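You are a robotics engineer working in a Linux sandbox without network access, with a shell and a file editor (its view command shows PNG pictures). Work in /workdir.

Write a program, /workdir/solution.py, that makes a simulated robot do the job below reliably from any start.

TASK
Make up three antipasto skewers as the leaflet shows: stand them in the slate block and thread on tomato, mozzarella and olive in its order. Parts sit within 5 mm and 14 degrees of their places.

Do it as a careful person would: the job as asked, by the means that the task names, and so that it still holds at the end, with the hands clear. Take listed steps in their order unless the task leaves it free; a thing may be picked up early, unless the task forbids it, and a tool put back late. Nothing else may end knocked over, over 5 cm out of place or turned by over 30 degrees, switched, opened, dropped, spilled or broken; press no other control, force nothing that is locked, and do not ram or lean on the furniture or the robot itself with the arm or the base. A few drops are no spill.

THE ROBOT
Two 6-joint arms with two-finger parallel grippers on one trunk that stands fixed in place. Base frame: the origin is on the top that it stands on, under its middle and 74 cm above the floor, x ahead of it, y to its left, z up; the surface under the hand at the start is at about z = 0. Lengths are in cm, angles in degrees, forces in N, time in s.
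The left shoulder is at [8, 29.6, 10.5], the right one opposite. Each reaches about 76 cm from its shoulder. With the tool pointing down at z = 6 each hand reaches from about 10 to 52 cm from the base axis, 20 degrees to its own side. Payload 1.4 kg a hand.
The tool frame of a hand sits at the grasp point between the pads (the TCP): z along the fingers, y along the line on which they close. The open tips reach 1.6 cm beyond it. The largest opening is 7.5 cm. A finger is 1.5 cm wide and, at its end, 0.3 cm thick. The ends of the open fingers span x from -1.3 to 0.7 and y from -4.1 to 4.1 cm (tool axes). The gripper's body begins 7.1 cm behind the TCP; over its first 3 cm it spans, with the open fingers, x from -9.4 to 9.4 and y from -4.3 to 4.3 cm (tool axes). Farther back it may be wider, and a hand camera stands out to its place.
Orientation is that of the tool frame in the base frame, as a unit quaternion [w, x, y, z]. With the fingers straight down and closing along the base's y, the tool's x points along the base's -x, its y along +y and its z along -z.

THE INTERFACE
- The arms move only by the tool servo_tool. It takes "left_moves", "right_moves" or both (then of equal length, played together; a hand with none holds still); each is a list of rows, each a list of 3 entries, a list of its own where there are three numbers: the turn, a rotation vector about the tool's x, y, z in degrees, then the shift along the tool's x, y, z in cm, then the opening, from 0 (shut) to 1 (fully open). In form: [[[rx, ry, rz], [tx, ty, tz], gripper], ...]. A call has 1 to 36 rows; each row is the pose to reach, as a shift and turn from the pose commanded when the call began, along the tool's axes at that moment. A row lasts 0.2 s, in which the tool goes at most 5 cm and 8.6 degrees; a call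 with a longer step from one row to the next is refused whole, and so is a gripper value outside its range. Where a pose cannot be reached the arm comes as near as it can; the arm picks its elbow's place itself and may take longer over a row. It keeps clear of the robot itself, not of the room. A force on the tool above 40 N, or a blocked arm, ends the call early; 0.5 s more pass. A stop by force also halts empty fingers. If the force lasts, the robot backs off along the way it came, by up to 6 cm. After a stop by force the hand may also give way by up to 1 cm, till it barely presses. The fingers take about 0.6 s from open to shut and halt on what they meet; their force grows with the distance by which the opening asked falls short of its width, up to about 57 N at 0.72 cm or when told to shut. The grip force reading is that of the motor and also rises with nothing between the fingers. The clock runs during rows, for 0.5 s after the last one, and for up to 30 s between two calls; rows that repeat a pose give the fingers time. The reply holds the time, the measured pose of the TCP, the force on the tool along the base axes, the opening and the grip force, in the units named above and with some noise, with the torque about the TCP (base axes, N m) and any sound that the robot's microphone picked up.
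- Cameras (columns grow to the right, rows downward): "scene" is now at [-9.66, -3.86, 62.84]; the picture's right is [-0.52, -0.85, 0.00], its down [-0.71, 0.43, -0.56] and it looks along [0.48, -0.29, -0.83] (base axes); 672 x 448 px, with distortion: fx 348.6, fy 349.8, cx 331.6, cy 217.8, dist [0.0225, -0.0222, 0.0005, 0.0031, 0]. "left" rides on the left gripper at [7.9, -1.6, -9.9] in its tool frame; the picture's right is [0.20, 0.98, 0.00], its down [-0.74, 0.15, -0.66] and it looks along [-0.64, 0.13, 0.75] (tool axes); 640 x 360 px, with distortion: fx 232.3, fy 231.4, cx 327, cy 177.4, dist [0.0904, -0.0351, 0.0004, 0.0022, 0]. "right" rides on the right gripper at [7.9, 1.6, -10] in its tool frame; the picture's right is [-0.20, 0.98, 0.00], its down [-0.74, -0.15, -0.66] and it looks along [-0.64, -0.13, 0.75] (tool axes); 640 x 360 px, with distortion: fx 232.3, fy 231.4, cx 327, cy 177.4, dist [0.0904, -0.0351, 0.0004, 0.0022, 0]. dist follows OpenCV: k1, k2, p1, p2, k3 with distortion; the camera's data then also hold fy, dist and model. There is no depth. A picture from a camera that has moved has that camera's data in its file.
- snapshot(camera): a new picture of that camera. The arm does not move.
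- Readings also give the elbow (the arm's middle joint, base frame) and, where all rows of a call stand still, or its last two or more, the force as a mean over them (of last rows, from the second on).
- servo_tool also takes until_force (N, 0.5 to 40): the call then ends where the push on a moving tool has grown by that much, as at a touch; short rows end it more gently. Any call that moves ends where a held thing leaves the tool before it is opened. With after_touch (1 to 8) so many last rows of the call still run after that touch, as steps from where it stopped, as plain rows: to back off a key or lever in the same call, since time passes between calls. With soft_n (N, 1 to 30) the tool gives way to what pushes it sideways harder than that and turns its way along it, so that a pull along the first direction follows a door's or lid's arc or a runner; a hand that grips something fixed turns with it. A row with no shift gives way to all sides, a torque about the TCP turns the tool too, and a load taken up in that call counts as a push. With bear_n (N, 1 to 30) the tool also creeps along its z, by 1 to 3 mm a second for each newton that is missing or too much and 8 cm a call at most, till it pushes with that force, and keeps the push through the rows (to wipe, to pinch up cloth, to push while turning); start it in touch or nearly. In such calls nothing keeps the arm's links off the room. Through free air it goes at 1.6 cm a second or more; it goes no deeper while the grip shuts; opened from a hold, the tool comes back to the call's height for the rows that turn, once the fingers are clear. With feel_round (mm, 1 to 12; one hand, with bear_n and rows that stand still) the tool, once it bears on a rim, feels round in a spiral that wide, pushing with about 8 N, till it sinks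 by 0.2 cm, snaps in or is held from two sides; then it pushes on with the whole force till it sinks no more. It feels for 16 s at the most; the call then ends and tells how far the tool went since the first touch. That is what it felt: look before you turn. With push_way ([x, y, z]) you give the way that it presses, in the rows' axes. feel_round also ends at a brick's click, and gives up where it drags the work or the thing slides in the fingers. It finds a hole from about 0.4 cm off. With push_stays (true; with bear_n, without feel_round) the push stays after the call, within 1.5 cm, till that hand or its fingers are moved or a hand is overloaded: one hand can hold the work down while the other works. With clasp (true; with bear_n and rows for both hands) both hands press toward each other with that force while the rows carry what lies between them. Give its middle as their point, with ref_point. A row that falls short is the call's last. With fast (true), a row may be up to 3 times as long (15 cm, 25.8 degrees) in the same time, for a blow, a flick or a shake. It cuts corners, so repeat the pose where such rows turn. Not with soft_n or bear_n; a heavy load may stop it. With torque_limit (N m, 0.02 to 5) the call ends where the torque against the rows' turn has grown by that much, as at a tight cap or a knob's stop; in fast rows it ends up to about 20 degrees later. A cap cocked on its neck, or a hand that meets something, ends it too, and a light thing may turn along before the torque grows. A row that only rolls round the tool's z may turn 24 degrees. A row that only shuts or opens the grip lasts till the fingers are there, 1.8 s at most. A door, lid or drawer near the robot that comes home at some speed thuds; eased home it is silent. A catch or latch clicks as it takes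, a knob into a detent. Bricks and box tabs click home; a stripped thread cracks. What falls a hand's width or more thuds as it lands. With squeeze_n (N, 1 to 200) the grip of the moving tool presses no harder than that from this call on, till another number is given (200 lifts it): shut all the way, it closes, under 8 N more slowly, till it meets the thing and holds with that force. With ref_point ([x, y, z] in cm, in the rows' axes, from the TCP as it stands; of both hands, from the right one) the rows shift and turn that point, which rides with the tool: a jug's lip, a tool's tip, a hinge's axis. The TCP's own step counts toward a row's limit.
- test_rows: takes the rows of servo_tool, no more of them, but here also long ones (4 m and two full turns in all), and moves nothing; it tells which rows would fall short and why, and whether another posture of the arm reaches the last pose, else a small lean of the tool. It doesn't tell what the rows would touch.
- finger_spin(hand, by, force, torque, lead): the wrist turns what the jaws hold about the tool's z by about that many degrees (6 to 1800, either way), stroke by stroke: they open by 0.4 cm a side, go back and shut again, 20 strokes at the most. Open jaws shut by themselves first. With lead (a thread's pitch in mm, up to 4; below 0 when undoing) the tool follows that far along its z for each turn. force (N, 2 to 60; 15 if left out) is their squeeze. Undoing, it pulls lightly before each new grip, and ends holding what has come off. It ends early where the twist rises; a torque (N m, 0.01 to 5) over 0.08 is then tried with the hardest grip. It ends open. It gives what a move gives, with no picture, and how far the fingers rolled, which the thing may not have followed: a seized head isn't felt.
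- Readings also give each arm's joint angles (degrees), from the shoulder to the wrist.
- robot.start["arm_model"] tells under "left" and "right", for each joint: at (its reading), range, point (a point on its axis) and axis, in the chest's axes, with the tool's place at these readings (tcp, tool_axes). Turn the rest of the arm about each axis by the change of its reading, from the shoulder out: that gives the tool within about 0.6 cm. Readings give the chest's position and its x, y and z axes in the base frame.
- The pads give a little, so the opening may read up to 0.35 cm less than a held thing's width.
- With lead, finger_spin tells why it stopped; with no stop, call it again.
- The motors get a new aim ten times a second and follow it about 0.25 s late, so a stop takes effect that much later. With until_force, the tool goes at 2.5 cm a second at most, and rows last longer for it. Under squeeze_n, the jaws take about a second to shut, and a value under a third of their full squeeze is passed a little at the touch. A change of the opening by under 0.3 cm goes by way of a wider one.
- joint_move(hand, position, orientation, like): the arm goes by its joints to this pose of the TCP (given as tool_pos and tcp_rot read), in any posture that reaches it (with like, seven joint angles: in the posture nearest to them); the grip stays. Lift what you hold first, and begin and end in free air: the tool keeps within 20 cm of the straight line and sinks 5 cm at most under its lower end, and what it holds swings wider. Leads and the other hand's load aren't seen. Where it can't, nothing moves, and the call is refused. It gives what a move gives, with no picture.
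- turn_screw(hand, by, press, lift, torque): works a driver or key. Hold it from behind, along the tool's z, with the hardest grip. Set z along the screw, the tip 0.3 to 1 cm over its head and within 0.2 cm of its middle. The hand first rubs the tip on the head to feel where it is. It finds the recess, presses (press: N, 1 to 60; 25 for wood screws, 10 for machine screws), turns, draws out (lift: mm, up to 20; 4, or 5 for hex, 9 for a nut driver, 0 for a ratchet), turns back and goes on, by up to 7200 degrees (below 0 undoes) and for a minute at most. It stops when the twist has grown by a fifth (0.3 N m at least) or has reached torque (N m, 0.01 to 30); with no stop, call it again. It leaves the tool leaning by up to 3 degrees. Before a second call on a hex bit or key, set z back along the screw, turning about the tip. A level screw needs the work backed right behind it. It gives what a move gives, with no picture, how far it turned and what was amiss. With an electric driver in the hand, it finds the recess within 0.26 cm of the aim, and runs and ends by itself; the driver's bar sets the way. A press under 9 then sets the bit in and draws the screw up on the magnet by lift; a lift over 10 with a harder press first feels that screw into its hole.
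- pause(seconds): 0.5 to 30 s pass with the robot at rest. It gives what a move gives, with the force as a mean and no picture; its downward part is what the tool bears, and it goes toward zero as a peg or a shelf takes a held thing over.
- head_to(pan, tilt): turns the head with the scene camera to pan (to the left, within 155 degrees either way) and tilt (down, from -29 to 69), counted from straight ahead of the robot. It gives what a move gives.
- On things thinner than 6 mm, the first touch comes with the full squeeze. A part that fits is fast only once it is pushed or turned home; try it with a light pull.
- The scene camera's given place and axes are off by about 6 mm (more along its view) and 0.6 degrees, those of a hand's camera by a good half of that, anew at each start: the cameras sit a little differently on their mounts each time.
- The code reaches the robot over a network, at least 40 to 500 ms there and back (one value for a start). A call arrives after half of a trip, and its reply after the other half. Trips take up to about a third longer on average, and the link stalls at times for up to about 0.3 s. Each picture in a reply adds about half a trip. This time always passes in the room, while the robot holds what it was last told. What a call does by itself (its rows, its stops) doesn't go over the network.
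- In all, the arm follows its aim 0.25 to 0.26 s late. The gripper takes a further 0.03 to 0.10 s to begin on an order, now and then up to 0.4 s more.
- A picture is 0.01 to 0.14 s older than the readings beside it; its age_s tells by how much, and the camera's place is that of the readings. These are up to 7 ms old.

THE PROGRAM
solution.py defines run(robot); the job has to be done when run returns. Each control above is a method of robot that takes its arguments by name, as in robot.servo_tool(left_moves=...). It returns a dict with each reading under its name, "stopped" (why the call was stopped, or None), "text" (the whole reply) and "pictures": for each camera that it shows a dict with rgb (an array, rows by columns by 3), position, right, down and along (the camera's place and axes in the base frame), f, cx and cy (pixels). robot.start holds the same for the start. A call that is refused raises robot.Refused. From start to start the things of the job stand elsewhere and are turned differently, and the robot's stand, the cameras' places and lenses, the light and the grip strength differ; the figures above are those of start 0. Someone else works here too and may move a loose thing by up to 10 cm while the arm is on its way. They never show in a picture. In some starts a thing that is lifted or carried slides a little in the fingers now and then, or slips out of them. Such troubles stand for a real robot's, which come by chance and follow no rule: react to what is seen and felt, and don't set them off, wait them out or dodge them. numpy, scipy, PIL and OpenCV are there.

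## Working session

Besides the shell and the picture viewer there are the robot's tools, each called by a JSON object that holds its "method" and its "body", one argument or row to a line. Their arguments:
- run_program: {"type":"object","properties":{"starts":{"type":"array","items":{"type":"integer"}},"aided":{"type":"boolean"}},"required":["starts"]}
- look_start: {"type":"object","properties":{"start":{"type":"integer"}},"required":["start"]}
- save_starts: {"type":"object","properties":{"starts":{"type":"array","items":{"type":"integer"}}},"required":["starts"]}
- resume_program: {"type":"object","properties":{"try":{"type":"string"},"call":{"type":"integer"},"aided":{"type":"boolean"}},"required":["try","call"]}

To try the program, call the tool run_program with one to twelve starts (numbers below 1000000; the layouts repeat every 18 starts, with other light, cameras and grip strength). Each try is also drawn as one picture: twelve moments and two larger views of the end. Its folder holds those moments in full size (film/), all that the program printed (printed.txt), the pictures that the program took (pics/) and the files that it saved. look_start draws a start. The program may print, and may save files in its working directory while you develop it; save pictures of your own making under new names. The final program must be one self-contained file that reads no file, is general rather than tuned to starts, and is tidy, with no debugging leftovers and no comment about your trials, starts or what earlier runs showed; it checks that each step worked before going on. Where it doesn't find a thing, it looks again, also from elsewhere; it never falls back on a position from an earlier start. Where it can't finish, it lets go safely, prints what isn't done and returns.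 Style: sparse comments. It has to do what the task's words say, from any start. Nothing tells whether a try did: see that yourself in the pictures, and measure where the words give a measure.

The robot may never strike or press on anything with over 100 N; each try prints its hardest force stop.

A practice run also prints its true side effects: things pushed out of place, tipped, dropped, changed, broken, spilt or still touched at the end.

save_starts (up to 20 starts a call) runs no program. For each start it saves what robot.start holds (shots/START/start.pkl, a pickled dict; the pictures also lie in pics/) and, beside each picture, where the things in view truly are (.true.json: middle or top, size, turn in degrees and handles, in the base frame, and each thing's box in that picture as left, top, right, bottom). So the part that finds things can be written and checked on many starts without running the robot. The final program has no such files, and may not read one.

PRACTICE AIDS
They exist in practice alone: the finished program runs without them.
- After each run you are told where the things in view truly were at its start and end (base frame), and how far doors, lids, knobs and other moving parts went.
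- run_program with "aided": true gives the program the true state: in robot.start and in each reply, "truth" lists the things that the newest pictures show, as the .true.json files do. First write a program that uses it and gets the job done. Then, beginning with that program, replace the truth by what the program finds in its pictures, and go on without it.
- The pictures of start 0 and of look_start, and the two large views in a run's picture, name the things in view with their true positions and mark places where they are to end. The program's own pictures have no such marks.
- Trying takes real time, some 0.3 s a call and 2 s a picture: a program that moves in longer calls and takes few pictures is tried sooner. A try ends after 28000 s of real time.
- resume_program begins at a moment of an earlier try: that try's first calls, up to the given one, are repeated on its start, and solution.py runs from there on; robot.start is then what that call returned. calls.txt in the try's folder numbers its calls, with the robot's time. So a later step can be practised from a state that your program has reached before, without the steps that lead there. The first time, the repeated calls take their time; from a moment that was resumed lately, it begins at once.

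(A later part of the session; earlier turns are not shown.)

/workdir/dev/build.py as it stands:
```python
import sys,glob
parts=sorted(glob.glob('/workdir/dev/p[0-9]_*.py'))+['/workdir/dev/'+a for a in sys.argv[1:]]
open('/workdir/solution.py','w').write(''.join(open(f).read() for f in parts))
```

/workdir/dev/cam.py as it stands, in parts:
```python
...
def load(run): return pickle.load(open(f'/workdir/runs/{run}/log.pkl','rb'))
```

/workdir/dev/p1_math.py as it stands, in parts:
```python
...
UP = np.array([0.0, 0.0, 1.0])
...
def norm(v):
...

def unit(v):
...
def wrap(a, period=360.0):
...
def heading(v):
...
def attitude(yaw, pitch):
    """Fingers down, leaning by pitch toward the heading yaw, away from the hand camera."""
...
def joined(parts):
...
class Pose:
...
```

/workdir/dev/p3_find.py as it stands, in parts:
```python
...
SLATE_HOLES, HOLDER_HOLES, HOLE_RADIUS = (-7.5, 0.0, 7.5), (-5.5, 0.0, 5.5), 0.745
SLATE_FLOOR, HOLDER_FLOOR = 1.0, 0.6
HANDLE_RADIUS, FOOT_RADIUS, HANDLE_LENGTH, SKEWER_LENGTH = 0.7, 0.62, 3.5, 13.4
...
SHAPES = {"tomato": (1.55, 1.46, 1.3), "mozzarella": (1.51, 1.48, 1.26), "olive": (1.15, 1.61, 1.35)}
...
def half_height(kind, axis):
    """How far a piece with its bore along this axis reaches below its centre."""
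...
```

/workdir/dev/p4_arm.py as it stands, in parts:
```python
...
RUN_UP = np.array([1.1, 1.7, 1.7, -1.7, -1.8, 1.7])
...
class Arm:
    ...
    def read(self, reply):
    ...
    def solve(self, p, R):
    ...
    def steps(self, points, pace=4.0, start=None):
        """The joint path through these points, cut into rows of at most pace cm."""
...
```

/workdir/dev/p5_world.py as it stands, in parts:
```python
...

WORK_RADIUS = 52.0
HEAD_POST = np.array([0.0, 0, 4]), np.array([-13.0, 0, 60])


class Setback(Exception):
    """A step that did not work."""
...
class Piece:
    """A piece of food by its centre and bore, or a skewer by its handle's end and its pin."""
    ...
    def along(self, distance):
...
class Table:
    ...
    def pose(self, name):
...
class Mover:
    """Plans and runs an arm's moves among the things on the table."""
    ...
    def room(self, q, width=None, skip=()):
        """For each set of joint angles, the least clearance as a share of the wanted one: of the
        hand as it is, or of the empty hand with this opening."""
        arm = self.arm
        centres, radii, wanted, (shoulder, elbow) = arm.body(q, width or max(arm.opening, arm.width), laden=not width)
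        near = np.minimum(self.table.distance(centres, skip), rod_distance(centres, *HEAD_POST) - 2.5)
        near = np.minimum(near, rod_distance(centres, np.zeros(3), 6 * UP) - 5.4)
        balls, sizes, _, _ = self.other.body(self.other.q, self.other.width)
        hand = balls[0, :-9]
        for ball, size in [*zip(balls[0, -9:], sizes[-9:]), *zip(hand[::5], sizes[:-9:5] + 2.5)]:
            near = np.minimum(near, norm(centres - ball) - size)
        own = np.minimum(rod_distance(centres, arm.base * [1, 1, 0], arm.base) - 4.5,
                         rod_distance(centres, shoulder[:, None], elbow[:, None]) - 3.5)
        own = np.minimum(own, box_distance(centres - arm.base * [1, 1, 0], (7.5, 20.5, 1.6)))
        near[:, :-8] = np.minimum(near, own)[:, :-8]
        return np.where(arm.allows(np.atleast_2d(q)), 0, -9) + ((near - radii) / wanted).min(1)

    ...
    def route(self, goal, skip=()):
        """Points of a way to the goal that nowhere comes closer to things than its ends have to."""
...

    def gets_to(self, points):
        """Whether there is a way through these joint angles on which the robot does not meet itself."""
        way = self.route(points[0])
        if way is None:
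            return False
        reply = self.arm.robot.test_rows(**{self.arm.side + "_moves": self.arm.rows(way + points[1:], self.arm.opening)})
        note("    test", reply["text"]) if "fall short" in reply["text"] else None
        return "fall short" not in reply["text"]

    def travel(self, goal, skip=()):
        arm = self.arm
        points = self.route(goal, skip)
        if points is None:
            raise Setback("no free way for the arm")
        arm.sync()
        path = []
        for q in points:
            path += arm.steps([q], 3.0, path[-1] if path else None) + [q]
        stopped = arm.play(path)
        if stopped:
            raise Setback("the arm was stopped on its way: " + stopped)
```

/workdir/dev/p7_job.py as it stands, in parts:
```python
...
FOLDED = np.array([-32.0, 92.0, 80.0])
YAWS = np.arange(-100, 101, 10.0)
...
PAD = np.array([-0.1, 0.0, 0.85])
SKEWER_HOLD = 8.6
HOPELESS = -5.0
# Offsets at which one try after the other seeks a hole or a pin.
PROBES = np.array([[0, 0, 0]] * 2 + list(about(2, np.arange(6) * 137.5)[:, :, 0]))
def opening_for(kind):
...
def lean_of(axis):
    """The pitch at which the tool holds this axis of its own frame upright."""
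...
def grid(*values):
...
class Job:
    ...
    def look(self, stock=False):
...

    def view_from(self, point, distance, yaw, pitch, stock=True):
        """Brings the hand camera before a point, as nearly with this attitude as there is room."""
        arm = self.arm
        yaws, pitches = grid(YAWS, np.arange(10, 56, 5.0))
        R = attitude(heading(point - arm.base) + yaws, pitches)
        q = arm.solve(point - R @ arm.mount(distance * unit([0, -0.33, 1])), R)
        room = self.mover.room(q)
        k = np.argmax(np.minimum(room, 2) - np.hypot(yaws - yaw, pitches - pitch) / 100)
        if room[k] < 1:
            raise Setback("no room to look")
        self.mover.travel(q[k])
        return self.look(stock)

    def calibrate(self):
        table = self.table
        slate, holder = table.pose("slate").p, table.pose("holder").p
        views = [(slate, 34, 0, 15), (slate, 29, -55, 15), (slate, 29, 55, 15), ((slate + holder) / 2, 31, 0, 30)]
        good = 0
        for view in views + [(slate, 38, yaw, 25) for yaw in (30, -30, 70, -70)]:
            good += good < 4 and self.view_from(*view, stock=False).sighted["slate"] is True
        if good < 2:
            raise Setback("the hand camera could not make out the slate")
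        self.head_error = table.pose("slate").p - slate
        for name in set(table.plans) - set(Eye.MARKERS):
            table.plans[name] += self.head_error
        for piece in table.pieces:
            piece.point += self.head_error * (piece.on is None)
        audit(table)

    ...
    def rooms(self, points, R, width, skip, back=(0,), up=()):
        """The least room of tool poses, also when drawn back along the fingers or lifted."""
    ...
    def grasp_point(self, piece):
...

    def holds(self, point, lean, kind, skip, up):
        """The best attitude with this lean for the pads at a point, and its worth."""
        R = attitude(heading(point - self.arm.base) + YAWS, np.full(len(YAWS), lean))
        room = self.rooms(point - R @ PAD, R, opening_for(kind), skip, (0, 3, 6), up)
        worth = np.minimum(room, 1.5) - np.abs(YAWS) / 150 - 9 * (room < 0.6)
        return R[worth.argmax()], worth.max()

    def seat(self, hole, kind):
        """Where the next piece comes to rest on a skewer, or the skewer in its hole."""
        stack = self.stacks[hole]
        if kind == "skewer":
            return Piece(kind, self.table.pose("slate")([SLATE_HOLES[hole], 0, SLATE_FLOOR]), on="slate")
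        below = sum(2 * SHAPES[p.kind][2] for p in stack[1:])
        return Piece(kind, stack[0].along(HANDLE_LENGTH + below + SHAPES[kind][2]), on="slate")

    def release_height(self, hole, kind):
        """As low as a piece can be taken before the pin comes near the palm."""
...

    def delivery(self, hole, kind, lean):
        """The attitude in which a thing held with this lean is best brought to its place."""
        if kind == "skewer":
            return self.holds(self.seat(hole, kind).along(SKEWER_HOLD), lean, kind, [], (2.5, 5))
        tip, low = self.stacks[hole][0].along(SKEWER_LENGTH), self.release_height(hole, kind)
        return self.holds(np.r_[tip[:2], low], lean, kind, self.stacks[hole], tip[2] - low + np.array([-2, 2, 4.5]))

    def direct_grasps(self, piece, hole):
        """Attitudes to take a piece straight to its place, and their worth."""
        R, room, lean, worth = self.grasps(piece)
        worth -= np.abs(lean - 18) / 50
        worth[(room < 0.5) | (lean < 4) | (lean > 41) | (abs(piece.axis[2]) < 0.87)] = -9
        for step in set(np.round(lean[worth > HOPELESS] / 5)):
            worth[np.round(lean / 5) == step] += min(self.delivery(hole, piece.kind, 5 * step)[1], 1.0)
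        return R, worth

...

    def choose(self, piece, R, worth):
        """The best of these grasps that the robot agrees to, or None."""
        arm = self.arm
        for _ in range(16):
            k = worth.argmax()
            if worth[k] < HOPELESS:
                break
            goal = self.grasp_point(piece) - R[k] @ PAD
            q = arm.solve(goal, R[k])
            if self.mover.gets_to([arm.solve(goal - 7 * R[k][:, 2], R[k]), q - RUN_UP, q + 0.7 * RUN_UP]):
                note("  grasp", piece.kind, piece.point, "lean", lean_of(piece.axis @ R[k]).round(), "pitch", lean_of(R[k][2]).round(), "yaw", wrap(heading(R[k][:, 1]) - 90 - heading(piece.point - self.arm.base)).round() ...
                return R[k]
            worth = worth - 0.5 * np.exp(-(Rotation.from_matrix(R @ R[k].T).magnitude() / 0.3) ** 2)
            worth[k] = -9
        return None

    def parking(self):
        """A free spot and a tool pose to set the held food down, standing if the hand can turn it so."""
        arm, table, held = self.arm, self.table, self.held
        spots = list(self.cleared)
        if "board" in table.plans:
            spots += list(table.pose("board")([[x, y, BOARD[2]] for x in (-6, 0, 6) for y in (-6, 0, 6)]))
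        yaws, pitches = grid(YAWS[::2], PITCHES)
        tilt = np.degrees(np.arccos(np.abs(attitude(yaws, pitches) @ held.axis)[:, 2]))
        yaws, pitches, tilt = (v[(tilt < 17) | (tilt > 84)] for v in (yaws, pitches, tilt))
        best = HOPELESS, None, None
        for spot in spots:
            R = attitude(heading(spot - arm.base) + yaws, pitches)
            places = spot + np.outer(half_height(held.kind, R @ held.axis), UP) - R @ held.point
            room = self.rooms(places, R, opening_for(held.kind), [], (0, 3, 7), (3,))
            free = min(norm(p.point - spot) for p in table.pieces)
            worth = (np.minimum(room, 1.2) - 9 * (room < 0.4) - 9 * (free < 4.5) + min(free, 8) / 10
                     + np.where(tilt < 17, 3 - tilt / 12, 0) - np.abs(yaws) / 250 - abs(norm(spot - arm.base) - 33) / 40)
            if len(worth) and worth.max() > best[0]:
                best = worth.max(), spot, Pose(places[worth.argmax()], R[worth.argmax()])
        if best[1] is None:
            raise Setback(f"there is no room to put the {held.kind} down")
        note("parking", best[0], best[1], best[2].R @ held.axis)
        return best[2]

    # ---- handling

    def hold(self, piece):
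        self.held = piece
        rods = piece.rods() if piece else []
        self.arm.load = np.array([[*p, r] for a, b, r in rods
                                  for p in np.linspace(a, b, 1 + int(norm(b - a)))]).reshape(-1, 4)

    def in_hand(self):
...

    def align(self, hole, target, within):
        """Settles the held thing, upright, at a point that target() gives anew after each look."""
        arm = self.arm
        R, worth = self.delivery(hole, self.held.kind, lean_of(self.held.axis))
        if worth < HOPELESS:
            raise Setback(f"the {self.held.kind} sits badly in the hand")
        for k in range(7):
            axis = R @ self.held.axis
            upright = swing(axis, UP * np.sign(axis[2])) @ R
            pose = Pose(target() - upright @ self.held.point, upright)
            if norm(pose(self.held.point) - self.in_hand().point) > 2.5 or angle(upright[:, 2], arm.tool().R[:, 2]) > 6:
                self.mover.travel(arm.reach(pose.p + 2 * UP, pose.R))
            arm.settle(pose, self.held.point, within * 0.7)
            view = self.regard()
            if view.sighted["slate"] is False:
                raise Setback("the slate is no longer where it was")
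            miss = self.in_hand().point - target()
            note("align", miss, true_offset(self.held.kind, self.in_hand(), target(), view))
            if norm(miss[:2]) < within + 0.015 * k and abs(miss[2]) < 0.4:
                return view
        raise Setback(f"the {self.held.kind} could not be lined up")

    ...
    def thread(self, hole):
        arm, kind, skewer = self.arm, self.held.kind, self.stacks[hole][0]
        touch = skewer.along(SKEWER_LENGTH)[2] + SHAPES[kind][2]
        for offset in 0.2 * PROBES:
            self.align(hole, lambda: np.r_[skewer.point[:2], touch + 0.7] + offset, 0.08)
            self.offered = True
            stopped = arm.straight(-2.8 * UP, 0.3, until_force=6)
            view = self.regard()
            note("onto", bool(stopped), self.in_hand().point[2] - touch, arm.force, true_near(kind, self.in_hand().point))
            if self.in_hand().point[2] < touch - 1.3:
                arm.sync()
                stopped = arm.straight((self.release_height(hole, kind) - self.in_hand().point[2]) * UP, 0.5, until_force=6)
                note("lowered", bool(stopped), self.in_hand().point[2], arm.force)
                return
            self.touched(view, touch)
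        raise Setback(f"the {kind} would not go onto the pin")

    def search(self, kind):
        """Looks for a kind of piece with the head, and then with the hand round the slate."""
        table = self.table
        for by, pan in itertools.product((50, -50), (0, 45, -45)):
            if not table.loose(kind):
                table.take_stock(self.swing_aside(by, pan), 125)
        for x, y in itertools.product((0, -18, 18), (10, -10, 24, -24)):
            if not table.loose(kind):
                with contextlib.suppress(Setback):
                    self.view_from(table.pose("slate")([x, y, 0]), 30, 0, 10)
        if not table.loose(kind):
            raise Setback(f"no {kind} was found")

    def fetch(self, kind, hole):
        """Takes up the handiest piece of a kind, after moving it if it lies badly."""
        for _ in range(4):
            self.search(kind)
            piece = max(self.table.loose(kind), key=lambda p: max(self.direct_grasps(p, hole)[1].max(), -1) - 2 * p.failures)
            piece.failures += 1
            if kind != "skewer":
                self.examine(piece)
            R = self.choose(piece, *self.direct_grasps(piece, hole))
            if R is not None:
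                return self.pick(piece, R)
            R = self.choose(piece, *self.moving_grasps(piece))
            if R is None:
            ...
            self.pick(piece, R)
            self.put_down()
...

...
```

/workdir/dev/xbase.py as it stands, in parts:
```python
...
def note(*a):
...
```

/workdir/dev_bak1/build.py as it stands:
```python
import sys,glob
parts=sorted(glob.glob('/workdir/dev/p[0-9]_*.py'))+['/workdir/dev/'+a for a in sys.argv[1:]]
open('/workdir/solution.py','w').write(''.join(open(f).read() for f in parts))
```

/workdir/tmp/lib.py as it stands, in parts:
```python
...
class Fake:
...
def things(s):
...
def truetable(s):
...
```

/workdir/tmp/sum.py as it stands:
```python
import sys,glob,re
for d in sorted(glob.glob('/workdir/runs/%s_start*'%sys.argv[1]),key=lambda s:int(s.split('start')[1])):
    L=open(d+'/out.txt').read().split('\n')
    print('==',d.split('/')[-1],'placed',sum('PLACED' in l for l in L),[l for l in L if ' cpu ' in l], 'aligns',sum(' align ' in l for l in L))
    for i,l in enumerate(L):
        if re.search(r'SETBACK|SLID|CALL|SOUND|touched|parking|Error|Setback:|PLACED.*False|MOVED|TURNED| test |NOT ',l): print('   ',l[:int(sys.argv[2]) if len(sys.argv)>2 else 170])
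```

{"method": "run_program", "body": {
  "starts": [0,1,2,3,4,5],
  "aided": true
}}

```text
start 0: the program ran to its end; ended at 48 s after 25 calls; force stops 0; side effects: none; picture: runs/017_start0/film.png
truly, at the start (base frame, cm): cherry tomato middle [10.0, -1.1, 1.3], turned -43.0 degrees; mozzarella ball middle [40.8, -20.7, 1.3], turned 137.0 degrees; pitted olive middle [32.0, -12.2, 1.4], turned 120.0 degrees; buffet skewer middle [52.7, -43.5, 7.3], turned -45.0 degrees; pitted olive middle [19.8, -23.2, 1.4], turned 9.0 degrees; mozzarella ball middle [4.8, -14.0, 1.3], turned -89.0 degrees; cherry tomato middle [25.7, -35.1, 1.3], turned 53.0 degrees; buffet skewer middle [56.6, -47.4, 7.3], turned -45.0 degrees; cherry tomato middle [25.4, 5.4, 1.3], turned 105.0 degrees; mozzarella ball middle [33.2, -2.8, 1.3], turned -59.0 degrees; pitted olive middle [9.6, -16.0, 1.4], turned -54.0 degrees; slate block middle [36.4, -27.2, 1.4], turned -45.0 degrees; mozzarella tub middle [38.0, 30.9, 3.8], turned -54.0 degrees; green olives jar middle [27.9, 42.1, 8.0], turned -38.0 degrees; leaflet middle [59.9, -15.3, 13.3], turned -49.0 degrees; beech board middle [21.2, -8.5, 0.6], turned -45.0 degrees
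truly, at the end (base frame, cm): buffet skewer middle [48.8, -39.6, 7.3], turned -45.0 degrees; cherry tomato middle [10.0, -1.1, 1.3], turned -43.0 degrees; mozzarella ball middle [40.8, -20.7, 1.3], turned 137.0 degrees; pitted olive middle [32.0, -12.2, 1.4], turned 120.0 degrees; buffet skewer middle [52.7, -43.5, 7.3], turned -45.0 degrees; pitted olive middle [19.8, -23.2, 1.4], turned 9.0 degrees; mozzarella ball middle [4.8, -14.0, 1.3], turned -89.0 degrees; cherry tomato middle [25.7, -35.1, 1.3], turned 53.0 degrees; buffet skewer middle [56.6, -47.4, 7.3], turned -45.0 degrees; cherry tomato middle [25.4, 5.4, 1.3], turned 105.0 degrees; mozzarella ball middle [33.2, -2.8, 1.3], turned -59.0 degrees; pitted olive middle [9.6, -16.0, 1.4], turned -54.0 degrees; slate block middle [36.4, -27.2, 1.4], turned -45.0 degrees; green olives jar middle [27.9, 42.1, 8.0], turned -38.0 degrees; leaflet middle [59.9, -15.3, 13.3], turned -49.0 degrees; mozzarella tub middle [38.0, 30.9, 3.8], turned -54.0 degrees

start 1: the program ran to its end; ended at 22 s after 14 calls; force stops 0; side effects: none; picture: runs/017_start1/film.png
truly, at the start (base frame, cm): cherry tomato middle [43.7, 7.2, 1.3], turned -178.0 degrees; mozzarella ball middle [18.9, 3.1, 2.5], turned -138.0 degrees; pitted olive middle [38.0, -15.9, 1.4], turned -58.0 degrees; buffet skewer middle [26.5, -48.0, 7.3], turned -90.0 degrees; pitted olive middle [18.9, -34.4, 1.4], turned 25.0 degrees; mozzarella ball middle [17.4, 16.0, 1.3], turned -111.0 degrees; cherry tomato middle [37.0, 14.9, 1.3], turned -90.0 degrees; buffet skewer middle [26.5, -53.5, 7.3], turned -90.0 degrees; cherry tomato middle [43.2, 2.4, 1.3], turned 93.0 degrees; mozzarella ball middle [17.9, -11.0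, 1.3], turned -95.0 degrees; pitted olive middle [29.6, 6.2, 2.6], turned -113.0 degrees; leaflet middle [54.4, -22.4, 13.3], turned -90.0 degrees; slate block middle [26.5, -25.0, 1.4], turned -90.0 degrees; green olives jar middle [69.5, 30.0, 8.0], turned -83.0 degrees; mozzarella tub middle [68.7, 15.0, 3.8], turned -99.0 degrees; beech board middle [21.3, 2.2, 0.6], turned -94.0 degrees
truly, at the end (base frame, cm): buffet skewer middle [26.5, -42.5, 7.3], turned -90.0 degrees; cherry tomato middle [43.7, 7.2, 1.3], turned -178.0 degrees; mozzarella ball middle [18.9, 3.1, 2.5], turned -138.0 degrees; pitted olive middle [38.0, -15.9, 1.4], turned -58.0 degrees; buffet skewer middle [26.5, -48.0, 7.3], turned -90.0 degrees; pitted olive middle [18.9, -34.4, 1.4], turned 25.0 degrees; mozzarella ball middle [17.4, 16.0, 1.3], turned -111.0 degrees; cherry tomato middle [37.0, 14.9, 1.3], turned -90.0 degrees; buffet skewer middle [26.5, -53.5, 7.3], turned -90.0 degrees; cherry tomato middle [43.2, 2.4, 1.3], turned 93.0 degrees; mozzarella ball middle [17.9, -11.0, 1.3], turned -95.0 degrees; pitted olive middle [29.6, 6.2, 2.6], turned -113.0 degrees; slate block middle [26.5, -25.0, 1.4], turned -90.0 degrees; beech board middle [21.3, 2.2, 0.6], turned -94.0 degrees; leaflet middle [54.4, -22.4, 13.3], turned -90.0 degrees

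start 2: the program ran to its end; ended at 44 s after 25 calls; force stops 0; side effects: none; picture: runs/017_start2/film.png
truly, at the start (base frame, cm): cherry tomato middle [42.3, -13.9, 1.3], turned 142.0 degrees; mozzarella ball middle [13.2, 3.5, 1.3], turned 167.0 degrees; pitted olive middle [19.1, -11.9, 2.6], turned 40.0 degrees; buffet skewer middle [52.7, -43.5, 7.3], turned -45.0 degrees; pitted olive middle [35.9, -10.7, 1.1], turned 156.0 degrees; mozzarella ball middle [10.2, -16.7, 1.3], turned -103.0 degrees; cherry tomato middle [32.2, -1.6, 1.3], turned -136.0 degrees; buffet skewer middle [56.6, -47.4, 7.3], turned -45.0 degrees; cherry tomato middle [29.1, 3.3, 1.3], turned -138.0 degrees; mozzarella ball middle [18.4, -23.1, 1.3], turned -180.0 degrees; pitted olive middle [4.7, -12.4, 1.4], turned -178.0 degrees; mozzarella tub middle [38.0, 30.9, 3.8], turned -54.0 degrees; slate block middle [36.4, -27.2, 1.4], turned -45.0 degrees; green olives jar middle [27.9, 42.1, 8.0], turned -38.0 degrees; beech board middle [21.2, -8.5, 0.6], turned -45.0 degrees; leaflet middle [65.1, -7.5, 13.3], turned -56.0 degrees
truly, at the end (base frame, cm): buffet skewer middle [48.8, -39.6, 7.3], turned -45.0 degrees; cherry tomato middle [42.3, -13.9, 1.3], turned 142.0 degrees; mozzarella ball middle [13.2, 3.5, 1.3], turned 167.0 degrees; pitted olive middle [19.1, -11.9, 2.6], turned 40.0 degrees; buffet skewer middle [52.7, -43.5, 7.3], turned -45.0 degrees; pitted olive middle [35.9, -10.7, 1.1], turned 156.0 degrees; mozzarella ball middle [10.2, -16.7, 1.3], turned -103.0 degrees; cherry tomato middle [32.2, -1.6, 1.3], turned -136.0 degrees; buffet skewer middle [56.6, -47.4, 7.3], turned -45.0 degrees; cherry tomato middle [29.1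, 3.3, 1.3], turned -138.0 degrees; mozzarella ball middle [18.4, -23.1, 1.3], turned -180.0 degrees; pitted olive middle [4.7, -12.4, 1.4], turned -178.0 degrees; slate block middle [36.4, -27.2, 1.4], turned -45.0 degrees; green olives jar middle [27.9, 42.1, 8.0], turned -38.0 degrees; mozzarella tub middle [38.0, 30.9, 3.8], turned -54.0 degrees; leaflet middle [65.1, -7.5, 13.3], turned -56.0 degrees

start 3: the program ran to its end; ended at 45 s after 25 calls; force stops 0; side effects: none; picture: runs/017_start3/film.png
truly, at the start (base frame, cm): cherry tomato middle [14.6, -19.2, 1.3], turned -92.0 degrees; mozzarella ball middle [46.7, -21.8, 1.3], turned 133.0 degrees; pitted olive middle [17.2, -11.4, 2.6], turned 82.0 degrees; buffet skewer middle [52.7, -43.5, 7.3], turned -45.0 degrees; pitted olive middle [20.7, -15.2, 2.6], turned 149.0 degrees; mozzarella ball middle [41.1, -18.5, 1.3], turned -92.0 degrees; cherry tomato middle [10.3, 0.0, 1.3], turned 34.0 degrees; buffet skewer middle [56.6, -47.4, 7.3], turned -45.0 degrees; cherry tomato middle [28.5, -3.1, 2.5], turned -32.0 degrees; mozzarella ball middle [25.7, -27.4, 1.3], turned -147.0 degrees; pitted olive middle [36.1, -12.8, 1.4], turned -71.0 degrees; slate block middle [36.4, -27.2, 1.4], turned -45.0 degrees; mozzarella tub middle [38.0, 30.9, 3.8], turned -54.0 degrees; green olives jar middle [27.9, 42.1, 8.0], turned -38.0 degrees; leaflet middle [52.3, -1.2, 13.3], turned -39.0 degrees; beech board middle [21.5, -7.9, 0.6], turned -49.0 degrees
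truly, at the end (base frame, cm): buffet skewer middle [48.8, -39.6, 7.3], turned -45.0 degrees; cherry tomato middle [14.6, -19.2, 1.3], turned -92.0 degrees; mozzarella ball middle [46.7, -21.8, 1.3], turned 133.0 degrees; pitted olive middle [17.2, -11.4, 2.6], turned 82.0 degrees; buffet skewer middle [52.7, -43.5, 7.3], turned -45.0 degrees; pitted olive middle [20.7, -15.2, 2.6], turned 149.0 degrees; mozzarella ball middle [41.1, -18.5, 1.3], turned -92.0 degrees; cherry tomato middle [10.3, 0.0, 1.3], turned 34.0 degrees; buffet skewer middle [56.6, -47.4, 7.3], turned -45.0 degrees; cherry tomato middle [28.5, -3.1, 2.5], turned -32.0 degrees; mozzarella ball middle [25.7, -27.4, 1.3], turned -147.0 degrees; pitted olive middle [36.1, -12.8, 1.4], turned -71.0 degrees; slate block middle [36.4, -27.2, 1.4], turned -45.0 degrees; green olives jar middle [27.9, 42.1, 8.0], turned -38.0 degrees; mozzarella tub middle [38.0, 30.9, 3.8], turned -54.0 degrees; leaflet middle [52.3, -1.3, 13.3], turned -39.0 degrees

start 4: the program ran to its end; ended at 28 s after 14 calls; force stops 0; side effects: none; picture: runs/017_start4/film.png
truly, at the start (base frame, cm): cherry tomato middle [34.6, -18.0, 1.3], turned 1.0 degrees; mozzarella ball middle [42.1, -20.9, 1.3], turned -112.0 degrees; pitted olive middle [14.4, -8.0, 1.4], turned -103.0 degrees; pitted olive middle [13.4, -30.7, 1.4], turned -33.0 degrees; mozzarella ball middle [17.3, 4.2, 2.5], turned -6.0 degrees; cherry tomato middle [23.6, 13.7, 1.3], turned -104.0 degrees; buffet skewer middle [26.5, -53.5, 7.3], turned -90.0 degrees; cherry tomato middle [42.7, 10.8, 1.3], turned -47.0 degrees; mozzarella ball middle [11.5, -0.1, 1.3], turned 53.0 degrees; pitted olive middle [19.6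, -35.0, 1.4], turned 102.0 degrees; slate block middle [26.5, -25.0, 1.4], turned -90.0 degrees; leaflet middle [60.5, -21.3, 13.3], turned -78.0 degrees; green olives jar middle [69.5, 30.0, 8.0], turned -83.0 degrees; mozzarella tub middle [68.7, 15.0, 3.8], turned -99.0 degrees; beech board middle [23.2, -0.8, 0.6], turned -78.0 degrees
truly, at the end (base frame, cm): buffet skewer middle [26.5, -42.5, 7.3], turned -90.0 degrees; cherry tomato middle [34.6, -18.0, 1.3], turned 1.0 degrees; mozzarella ball middle [42.1, -20.9, 1.3], turned -112.0 degrees; pitted olive middle [14.4, -8.0, 1.4], turned -103.0 degrees; buffet skewer middle [26.5, -48.0, 7.3], turned -90.0 degrees; pitted olive middle [13.4, -30.7, 1.4], turned -33.0 degrees; mozzarella ball middle [17.3, 4.2, 2.5], turned -6.0 degrees; cherry tomato middle [23.6, 13.7, 1.3], turned -104.0 degrees; buffet skewer middle [26.5, -53.5, 7.3], turned -90.0 degrees; cherry tomato middle [42.7, 10.8, 1.3], turned -47.0 degrees; mozzarella ball middle [11.5, -0.1, 1.3], turned 53.0 degrees; pitted olive middle [19.6, -35.0, 1.4], turned 102.0 degrees; slate block middle [26.5, -25.0, 1.4], turned -90.0 degrees; beech board middle [23.2, -0.8, 0.6], turned -78.0 degrees

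start 5: the program ran to its end; ended at 59 s after 25 calls; force stops 0; side effects: none; picture: runs/017_start5/film.png
truly, at the start (base frame, cm): buffet skewer middle [24.0, 14.8, 7.3], turned -135.0 degrees; cherry tomato middle [63.8, 42.2, 1.3], turned -72.0 degrees; mozzarella ball middle [49.6, 41.4, 2.5], turned -11.0 degrees; pitted olive middle [38.5, 12.0, 1.4], turned 97.0 degrees; buffet skewer middle [20.2, 11.0, 7.3], turned -135.0 degrees; pitted olive middle [35.3, 15.6, 1.4], turned 0.0 degrees; mozzarella ball middle [29.3, 38.6, 1.3], turned 132.0 degrees; cherry tomato middle [72.5, 40.7, 1.3], turned -31.0 degrees; buffet skewer middle [16.3, 7.1, 7.3], turned -135.0 degrees; cherry tomato middle [50.4, 30.1, 1.3], turned -73.0 degrees; mozzarella ball middle [44.8, 49.5, 2.5], turned -137.0 degrees; pitted olive middle [62.2, 30.1, 1.4], turned 156.0 degrees; balsamic bottle middle [25.4, -42.4, 11.8], turned -132.0 degrees; slate block middle [36.4, 27.2, 1.4], turned -135.0 degrees; beech board middle [50.8, 48.0, 0.6], turned -137.0 degrees; leaflet middle [55.3, -1.6, 13.3], turned -136.0 degrees
truly, at the end (base frame, cm): buffet skewer middle [24.0, 14.8, 7.3], turned -135.0 degrees; cherry tomato middle [63.8, 42.2, 1.3], turned -72.0 degrees; pitted olive middle [38.5, 12.0, 1.4], turned 97.0 degrees; buffet skewer middle [20.2, 11.0, 7.3], turned -135.0 degrees; pitted olive middle [35.3, 15.6, 1.4], turned 0.0 degrees; mozzarella ball middle [29.3, 38.6, 1.3], turned 132.0 degrees; cherry tomato middle [72.5, 40.7, 1.3], turned -31.0 degrees; buffet skewer middle [16.3, 7.1, 7.3], turned -135.0 degrees; cherry tomato middle [50.4, 30.1, 1.3], turned -73.0 degrees; pitted olive middle [62.2, 30.1, 1.4], turned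 156.0 degrees; balsamic bottle middle [25.4, -42.4, 11.8], turned -132.0 degrees; slate block middle [36.4, 27.2, 1.4], turned -135.0 degrees; leaflet middle [55.3, -1.6, 13.3], turned -136.0 degrees
```

```bash
cd /workdir && for s in 0 1; do grep -v "sight" runs/017_start$s/out.txt | tail -14 | cut -c1-200; done
```

```text
  File "solution.py", line 806, in fitted
    view = view.seeking(self.kind, self.pixels(view, 0.6))
                                   ~~~~~~~~~~~^^^^^^^^^^^
  File "solution.py", line 799, in pixels
    rim = view.project(self.edges(view.pose.p)[0])
                       ~~~~~~~~~~^^^^^^^^^^^^^
  File "solution.py", line 794, in edges
    return handle_edges(self.point, self.axis, eye, max(BLOCKS[self.on][2] - self.point[2], 0) if self.on else 0)
  File "solution.py", line 467, in handle_edges
    for centre, out, r in [(top, -front, HANDLE_RADIUS)] + [(foot, front, FOOT_RADIUS)] * (sunk == 0):
                                                           ~~~~~~~~~~~~~~~~~~~~~~~~~~~~~^~~~~~~~~~~~~
TypeError: can't multiply sequence by non-int of type 'numpy.bool'

25 cpu 11.963974447 pictures 10
14 Traceback (most recent call last):
  File "solution.py", line 1678, in run
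    Job(SPY).run()
    ~~~~~~~~~~~~^^
  File "solution.py", line 1622, in run
    self.calibrate()
    ~~~~~~~~~~~~~~^^
  File "solution.py", line 1220, in calibrate
                         ~~~~~~~~~~~~~~^^^^^^^^^^^^^^^^^^^^
  File "solution.py", line 1210, in view_from
    raise Setback("no room to look")
<run_path>.Setback: no room to look

14 cpu 6.27186612 pictures 5
```

```bash
cd /workdir && sed -i 's/ \* (sunk == 0):/ * int(sunk == 0):/' dev/p3_find.py && cat > tmp/v4.py <<'E'
from lib import *
def mkjob(s):
    job=Job(Fake(s)); job.table=table=truetable(s)
    for a in job.arms: a.q=np.r_[a.q[0],FOLDED,a.q[4:]]
    job.arm,other=sorted(job.arms,key=lambda arm:norm(table.pose('slate').p-arm.base)); job.mover=Mover(job.arm,other,table)
    table.pieces=[Piece('skewer',table.pose('holder')([x,0,HOLDER_FLOOR]),on='holder') for x in HOLDER_HOLES]
    for t in things(s):
        for k in SHAPES:
            if k in t['name'] and 'tub' not in t['name'] and 'jar' not in t['name']: table.pieces.append(Piece(k,t['centre']))
    return job
if __name__=='__main__':
  for s in (0,1,4,5,6,7):
    job=mkjob(s); arm=job.arm; slate=job.table.pose('slate').p; holder=job.table.pose('holder').p
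    out=[]
    for point,distance,yaw,pitch in [(slate, 34, 0, 15), (slate, 29, -55, 15), (slate, 29, 55, 15), ((slate + holder) / 2, 31, 0, 30)]:
      for down in (-.33,-.55,0):
        yaws, pitches = grid(YAWS, np.arange(-10, 56, 5.0))
        R = attitude(heading(point - arm.base) + yaws, pitches)
        q = arm.solve(point - R @ arm.mount(distance * unit([0, down, 1])), R)
        room = job.mover.room(q)
        k = np.argmax(np.minimum(room, 2) - np.hypot(yaws - yaw, pitches - pitch) / 100)
        out.append('%.1f/%d/%d'%(room[k],yaws[k],pitches[k]))
      out.append('|')
    print(s,*out)
E
PYTHONPATH=$PYTHONPATH:tmp python3 tmp/v4.py; python3 - <<'E'
import json,glob
for s in range(18):
    T={t['name']:t for c in ('scene','left','right') for t in json.load(open(f'/workdir/shots/{s}/pics/000_{c}.true.json'))['things']}
    print(s,T['slate block']['centre'][:2],T['slate block']['yaw'],end='; ')
E
```

```text
0 5.8/0/15 6.4/0/20 2.8/0/10 | 6.4/-60/15 6.4/-60/15 6.4/-60/15 | 6.4/50/15 6.4/50/15 6.4/50/15 | 6.3/0/30 6.4/0/30 2.4/0/30 |
1 -2.6/-20/0 2.7/0/30 3.7/-30/15 | 6.3/-60/15 6.3/-50/15 6.4/-60/15 | 6.2/50/15 6.3/50/15 2.9/50/15 | 3.9/-10/30 2.4/0/30 2.1/-10/10 |
4 -3.2/-20/10 2.7/0/30 3.7/-30/15 | 5.8/-60/15 5.8/-50/15 5.8/-60/15 | 5.8/50/15 5.8/50/15 2.9/50/15 | 3.9/-10/30 2.4/0/30 2.0/-10/10 |
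5 5.8/0/15 6.4/0/20 2.8/0/10 | 6.4/-60/15 6.4/-60/15 6.4/-60/15 | 6.2/50/15 6.4/50/15 3.0/50/10 | 2.9/0/20 3.4/0/30 2.9/10/15 |
6 5.9/0/15 6.4/0/20 2.9/0/10 | 6.4/-60/15 6.4/-60/15 6.4/-60/15 | 6.2/50/15 6.4/50/15 3.0/50/10 | 3.0/0/20 3.5/0/30 3.0/10/15 |
7 -3.1/-20/10 2.7/0/30 2.8/-40/15 | 5.6/-60/15 5.7/-50/15 2.1/-60/10 | 5.7/50/15 5.6/50/15 2.9/50/15 | -3.2/-30/0 -3.1/-30/10 2.2/-60/5 |
0 [36.4, -27.2] -45.0; 1 [26.5, -25.0] -90.0; 2 [36.4, -27.2] -45.0; 3 [36.4, -27.2] -45.0; 4 [26.5, -25.0] -90.0; 5 [36.4, 27.2] -135.0; 6 [36.4, 27.2] -135.0; 7 [27.2, -29.3] 135.0; 8 [36.4, -27.2] -45.0; 9 [36.4, -27.2] -45.0; 10 [36.4, -27.2] -45.0; 11 [32.9, -23.7] -45.0; 12 [36.4, -27.2] -45.0; 13 [36.4, -27.2] -45.0; 14 [36.4, -27.2] -45.0; 15 [36.4, -27.2] -45.0; 16 [26.5, -25.0] -90.0; 17 [36.4, 27.2] -135.0; 
```

```bash
cd /workdir && cat > tmp/ed.py <<'E'
class F:
    def __init__(s,p): s.p='/workdir/dev/'+p; s.s=open(s.p).read()
    def sub(s,a,b):
        assert s.s.count(a)==1,(a,s.s.count(a)); s.s=s.s.replace(a,b); return s
    def block(s,a,b,new):
        assert s.s.count(a)==1,(a,s.s.count(a))
        i=s.s.index(a); j=s.s.index(b,i+1) if b else len(s.s); s.s=s.s[:i]+new+s.s[j:]; return s
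    def save(s): open(s.p,'w').write(s.s)
E
PYTHONPATH=$PYTHONPATH:tmp python3 - <<'E'
from ed import F
f=F('p7_job.py')
f.block("    def view_from(","    def calibrate(",'''    def view_from(self, point, distance, yaw, pitch, stock=True):
        """Brings the hand camera before a point, as nearly with this attitude as there is room."""
        arm = self.arm
        yaws, pitches, rows = grid(YAWS, np.arange(5, 56, 5.0), [-0.33, -0.55, -0.1])
        R = attitude(heading(point - arm.base) + yaws, pitches)
        places = point - np.einsum("nij,nj->ni", R, arm.mount(distance * unit(np.c_[0 * rows, rows, np.ones(len(rows))])))
        room = self.mover.room(arm.solve(places, R))
        worth = np.minimum(room, 2) - 9 * (room < 1) - np.hypot(yaws - yaw, pitches - pitch) / 100 - np.abs(rows + 0.33)
        k = self.mover.choose(R, worth, places)
        if k is None:
            raise Setback("there is no room to look")
        self.mover.travel(arm.solve(places[k], R[k]))
        return self.look(stock)

''')
f.sub('''            good += good < 4 and self.view_from(*view, stock=False).sighted["slate"] is True
''','''            with contextlib.suppress(Setback):
                good += good < 4 and self.view_from(*view, stock=False).sighted["slate"] is True
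''')
f.block("    def holds(","    def seat(","")
f.block("    def delivery(","    def direct_grasps(",'''    def deliveries(self, hole, kind, lean):
        """Attitudes to bring a thing held with this lean to its place, their worth, and the tool's
        highest and lowest place there."""
        if kind == "skewer":
            point = self.seat(hole, kind).along(norm(self.held.point - PAD) if self.held else SKEWER_HOLD)
            up = (2.5, 5)
        else:
            tip = self.stacks[hole][0].along(SKEWER_LENGTH)
            point = np.r_[tip[:2], self.release_height(hole, kind)]
            up = tip[2] - point[2] + np.array([-2, 2, 4.5])
        R = attitude(heading(point - self.arm.base) + YAWS, np.full(len(YAWS), lean))
        low = point - R @ PAD
        room = self.rooms(low, R, opening_for(kind), self.stacks[hole], (0, 3, 6), up)
        return R, np.minimum(room, 1.5) - np.abs(YAWS) / 150 - 9 * (room < 0.6), low + up[-1] * UP, low

    def delivery(self, hole):
        R, *rest = self.deliveries(hole, self.held.kind, lean_of(self.held.axis))
        k = self.mover.choose(R, *rest)
        if k is None:
            raise Setback(f"the {self.held.kind} sits badly in the hand")
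        return R[k]

''')
f.sub("min(self.delivery(hole, piece.kind, 5 * step)[1], 1.0)","min(self.deliveries(hole, piece.kind, 5 * step)[1].max(), 1.0)")
f.block("    def choose(","    def parking(",'''    def grasp(self, piece, R, worth):
        """The best of these attitudes that the robot agrees to, or None."""
        places = self.grasp_point(piece) - R @ PAD
        k = self.mover.choose(R, worth, places - 7 * R[..., 2], places)
        if k is not None:
            note("  grasp", piece.kind, piece.point, "lean", lean_of(piece.axis @ R[k]).round(), "pitch", lean_of(R[k][2]).round(), "yaw", wrap(heading(R[k][:, 1]) - 90 - heading(piece.point - self.arm.base)).round(), worth[k].round(2))
        return None if k is None else R[k]

''')
f.s=f.s.replace("self.choose(piece, *self","self.grasp(piece, *self")
f.block("        best = HOPELESS, None, None","    # ---- handling",'''        options = []
        for spot in spots:
            R = attitude(heading(spot - arm.base) + yaws, pitches)
            places = spot + np.outer(half_height(held.kind, R @ held.axis), UP) - R @ held.point
            room = self.rooms(places, R, opening_for(held.kind), [], (0, 3, 7), (3,))
            free = min(norm(p.point - spot) for p in table.pieces)
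            worth = (np.minimum(room, 1.2) - 12 * (room < 0.4) - 12 * (free < 4.5) + min(free, 8) / 10
                     + np.where(tilt < 17, 3 - tilt / 12, 0) - np.abs(yaws) / 250 - abs(norm(spot - arm.base) - 33) / 40)
            options.append((R, worth, places))
        R, worth, places = joined(options)
        k = self.mover.choose(R, worth, places + 4 * UP, places)
        if k is None:
            raise Setback(f"there is no room to put the {held.kind} down")
        note("parking", worth[k].round(2), places[k], R[k] @ held.axis, held.axis)
        return Pose(places[k], R[k])

''')
f.sub("(tilt < 17) | (tilt > 84)","(tilt < 17) | (tilt > 80)")
f.sub('''    def align(self, hole, target, within):''','''    def align(self, R, target, within):''')
f.sub('''        R, worth = self.delivery(hole, self.held.kind, lean_of(self.held.axis))
        if worth < HOPELESS:
            raise Setback(f"the {self.held.kind} sits badly in the hand")
''','')
f.sub('''        arm = self.arm
        for offset in 0.15 * PROBES:
            self.align(hole,''','''        arm, R = self.arm, self.delivery(hole)
        for offset in 0.15 * PROBES:
            self.align(R,''')
f.sub('''        for offset in 0.2 * PROBES:
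            self.align(hole,''','''        R = self.delivery(hole)
        for offset in 0.2 * PROBES:
            self.align(R,''')
f.sub("HOPELESS = -5.0\n","")
f.save()
f=F('p5_world.py')
f.sub("WORK_RADIUS = 52.0\n","WORK_RADIUS = 52.0\nHOPELESS = -5.0\n")
f.block("    def gets_to(","    def travel(",'''    def choose(self, R, worth, *stations):
        """Of these attitudes the worthiest, by its index, in which the tool gets to its place at each
        station in turn without the robot meeting itself. None if there is none."""
        arm = self.arm
        for _ in range(16):
            k = worth.argmax()
            if worth[k] < HOPELESS:
                break
            first, *rest = (arm.solve(places[k], R[k]) for places in stations)
            way = self.route(first)
            if way is not None:
                way += [q + t * RUN_UP for q in rest for t in (-1, 0.7)]
                text = arm.robot.test_rows(**{arm.side + "_moves": arm.rows(way, arm.opening)})["text"]
                if "fall short" not in text:
                    return k
                note("    test", text)
            like = Rotation.from_matrix(R @ R[k].T).magnitude() / 0.3 + norm(stations[0] - stations[0][k]) / 10
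            worth = worth - 0.6 * np.exp(-like ** 2)
            worth[k] = 2 * HOPELESS
        return None

''')
f.save()
E
python3 dev/build.py xbase.py
```

```text
(no output)
```

{"method": "run_program", "body": {
  "starts": [1],
  "aided": true
}}

```text
start 1: the program ran to its end; ended at 521 s after 354 calls; force stops 0; side effects: none; picture: runs/018_start1/film.png
truly, at the start (base frame, cm): cherry tomato middle [43.7, 7.2, 1.3], turned -178.0 degrees; mozzarella ball middle [18.9, 3.1, 2.5], turned -138.0 degrees; pitted olive middle [38.0, -15.9, 1.4], turned -58.0 degrees; buffet skewer middle [26.5, -48.0, 7.3], turned -90.0 degrees; pitted olive middle [18.9, -34.4, 1.4], turned 25.0 degrees; mozzarella ball middle [17.4, 16.0, 1.3], turned -111.0 degrees; cherry tomato middle [37.0, 14.9, 1.3], turned -90.0 degrees; buffet skewer middle [26.5, -53.5, 7.3], turned -90.0 degrees; cherry tomato middle [43.2, 2.4, 1.3], turned 93.0 degrees; mozzarella ball middle [17.9, -11.0, 1.3], turned -95.0 degrees; pitted olive middle [29.6, 6.2, 2.6], turned -113.0 degrees; leaflet middle [54.4, -22.4, 13.3], turned -90.0 degrees; slate block middle [26.5, -25.0, 1.4], turned -90.0 degrees; green olives jar middle [69.5, 30.0, 8.0], turned -83.0 degrees; mozzarella tub middle [68.7, 15.0, 3.8], turned -99.0 degrees; beech board middle [21.3, 2.2, 0.6], turned -94.0 degrees
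truly, at the end (base frame, cm): buffet skewer middle [26.5, -32.5, 7.7], turned -65.0 degrees; cherry tomato middle [26.3, -17.5, 5.9], turned 169.0 degrees; mozzarella ball middle [26.4, -32.4, 8.5], turned 148.0 degrees; pitted olive middle [26.5, -17.3, 11.1], turned -21.0 degrees; buffet skewer middle [26.5, -25.0, 7.7], turned -36.0 degrees; pitted olive middle [26.6, -32.5, 11.1], turned 75.0 degrees; mozzarella ball middle [26.5, -24.9, 8.6], turned -174.0 degrees; cherry tomato middle [26.5, -32.6, 5.9], turned -159.0 degrees; buffet skewer middle [26.5, -17.5, 7.7], turned -10.0 degrees; cherry tomato middle [26.4, -24.9, 11.1], turned 67.0 degrees; mozzarella ball middle [26.5, -17.3, 8.5], turned -130.0 degrees; pitted olive middle [26.6, -24.9, 6.0], turned -155.0 degrees; slate block middle [26.5, -25.0, 1.4], turned -90.0 degrees; leaflet middle [54.4, -22.4, 13.3], turned -90.0 degrees; beech board middle [21.3, 2.2, 0.6], turned -94.0 degrees
```

```bash
cd /workdir; python3 tmp/sum.py 018; tail -12 runs/018_start1/out.txt | cut -c1-200
```

```text
== 018_start1 placed 12 ['354 cpu 61.355709804 pictures 104'] aligns 18
    218 SETBACK something is in the way of the mozzarella
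    227     test right hand would fall short: row 1 (row 1: joint 4 at its end (1 is at the shoulder); short by 43.6 cm and 85.0 degrees; another posture of the arm reaches t
345     sight slate 35 34 0.6
345   regard olive 1.0 18 moved [ 0.02  0.01 -0.02] depth -0.04 at [-0.12  0.07  0.67] 2.2 bore (1.51, 2.5, -0.8)
345 align [-0.02 -0.   -0.11] ('TRUE off', array([0.04, 0.09, 1.8 ]), 'err', array([-0.06, -0.08,  0.14]), 1)
347     sight slate 39 39 0.9
347   regard olive 1.0 19 moved [-0.    0.01 -0.01] depth -0.01 at [-0.13  0.08  0.66] 2.2 bore (1.16, 2.7, 5.4)
347 onto False -2.6529277633955193 [0.7 0.6 1.8] (array([ 26.5, -17.3,  13. ]), 2)
348 lowered False 11.32320825664555 [1.4 0.7 1. ]
351     sight slate 40 39 0.8
351 there olive 32 0.89 True [0.01 0.1  0.11] (array([ 26.5, -17.3,  11.1]), 0)
351 PLACED olive 2
354 DONE
354 cpu 61.355709804 pictures 104
```

```bash
cd /workdir && PYTHONPATH=$PYTHONPATH:tmp python3 - <<'E'
from ed import F
f=F('p5_world.py')
f.sub('''                way += [q + t * RUN_UP for q in rest for t in (-1, 0.7)]
''','''                way = arm.steps(way)
                way = way[::-max(len(way) // 12, 1)][::-1] + [q + t * RUN_UP for q in rest for t in (-1, 0.7)]
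''')
f.save()
E
python3 dev/build.py xbase.py; grep -v "sight" runs/018_start1/out.txt | awk '$1>=208 && $1<=232' | cut -c1-200
```

```text
210 there mozzarella 35 0.97 True [ 0.03  0.04 -0.05] (array([ 26.4, -32.4,   8.5]), 0)
210 PLACED mozzarella 0
213       audit slate [0.39 0.19] 0.1 leaflet [0.8  0.32] -1.6 board [-0.04 -2.22] -0.3 [1, 2, 2]
213 examine mozzarella True [ 18.28 -10.77   1.18] [-0.07 -0.01  1.  ] 1.4 (array([ 17.9, -11. ,   1.3]), 0)
214   grasp mozzarella [ 18.28 -10.77   1.18] lean 20.0 pitch 20.0 yaw 20.0 2.08
216       audit slate [0.4  0.21] 0.1 leaflet [1.28 1.01] -1.2 board [-0.04 -2.22] -0.3 [1, 2, 2]
216 hover True [ 18.28 -10.67   1.18] (array([ 17.9, -11. ,   1.3]), 0)
218       audit slate [0.39 0.22] 0.2 leaflet [1.28 1.01] -1.2 board [-0.04 -2.22] -0.3 [1, 2, 2]
218 hover True [18.48 -9.86  0.72] (array([ 17.9, -11. ,   1.3]), 0)
218 SETBACK something is in the way of the mozzarella
226       audit slate [0.39 0.22] 0.2 leaflet [1.28 1.01] -1.2 board [-0.04 -2.22] -0.3 [1, 2, 2]
227     test right hand would fall short: row 1 (row 1: joint 4 at its end (1 is at the shoulder); short by 43.6 cm and 85.0 degrees; another posture of the arm reaches the last pose)
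231       audit slate [0.39 0.22] 0.2 board [-0.15 -2.37] -0.2 [1, 2, 2]
231 examine mozzarella True [17.83 16.81  1.25] [-0.06 -0.06  1.  ] 1.13 (array([17.4, 16. ,  1.3]), 180)
232   grasp mozzarella [17.83 16.81  1.25] lean 20.0 pitch 20.0 yaw 0.0 2.16
```

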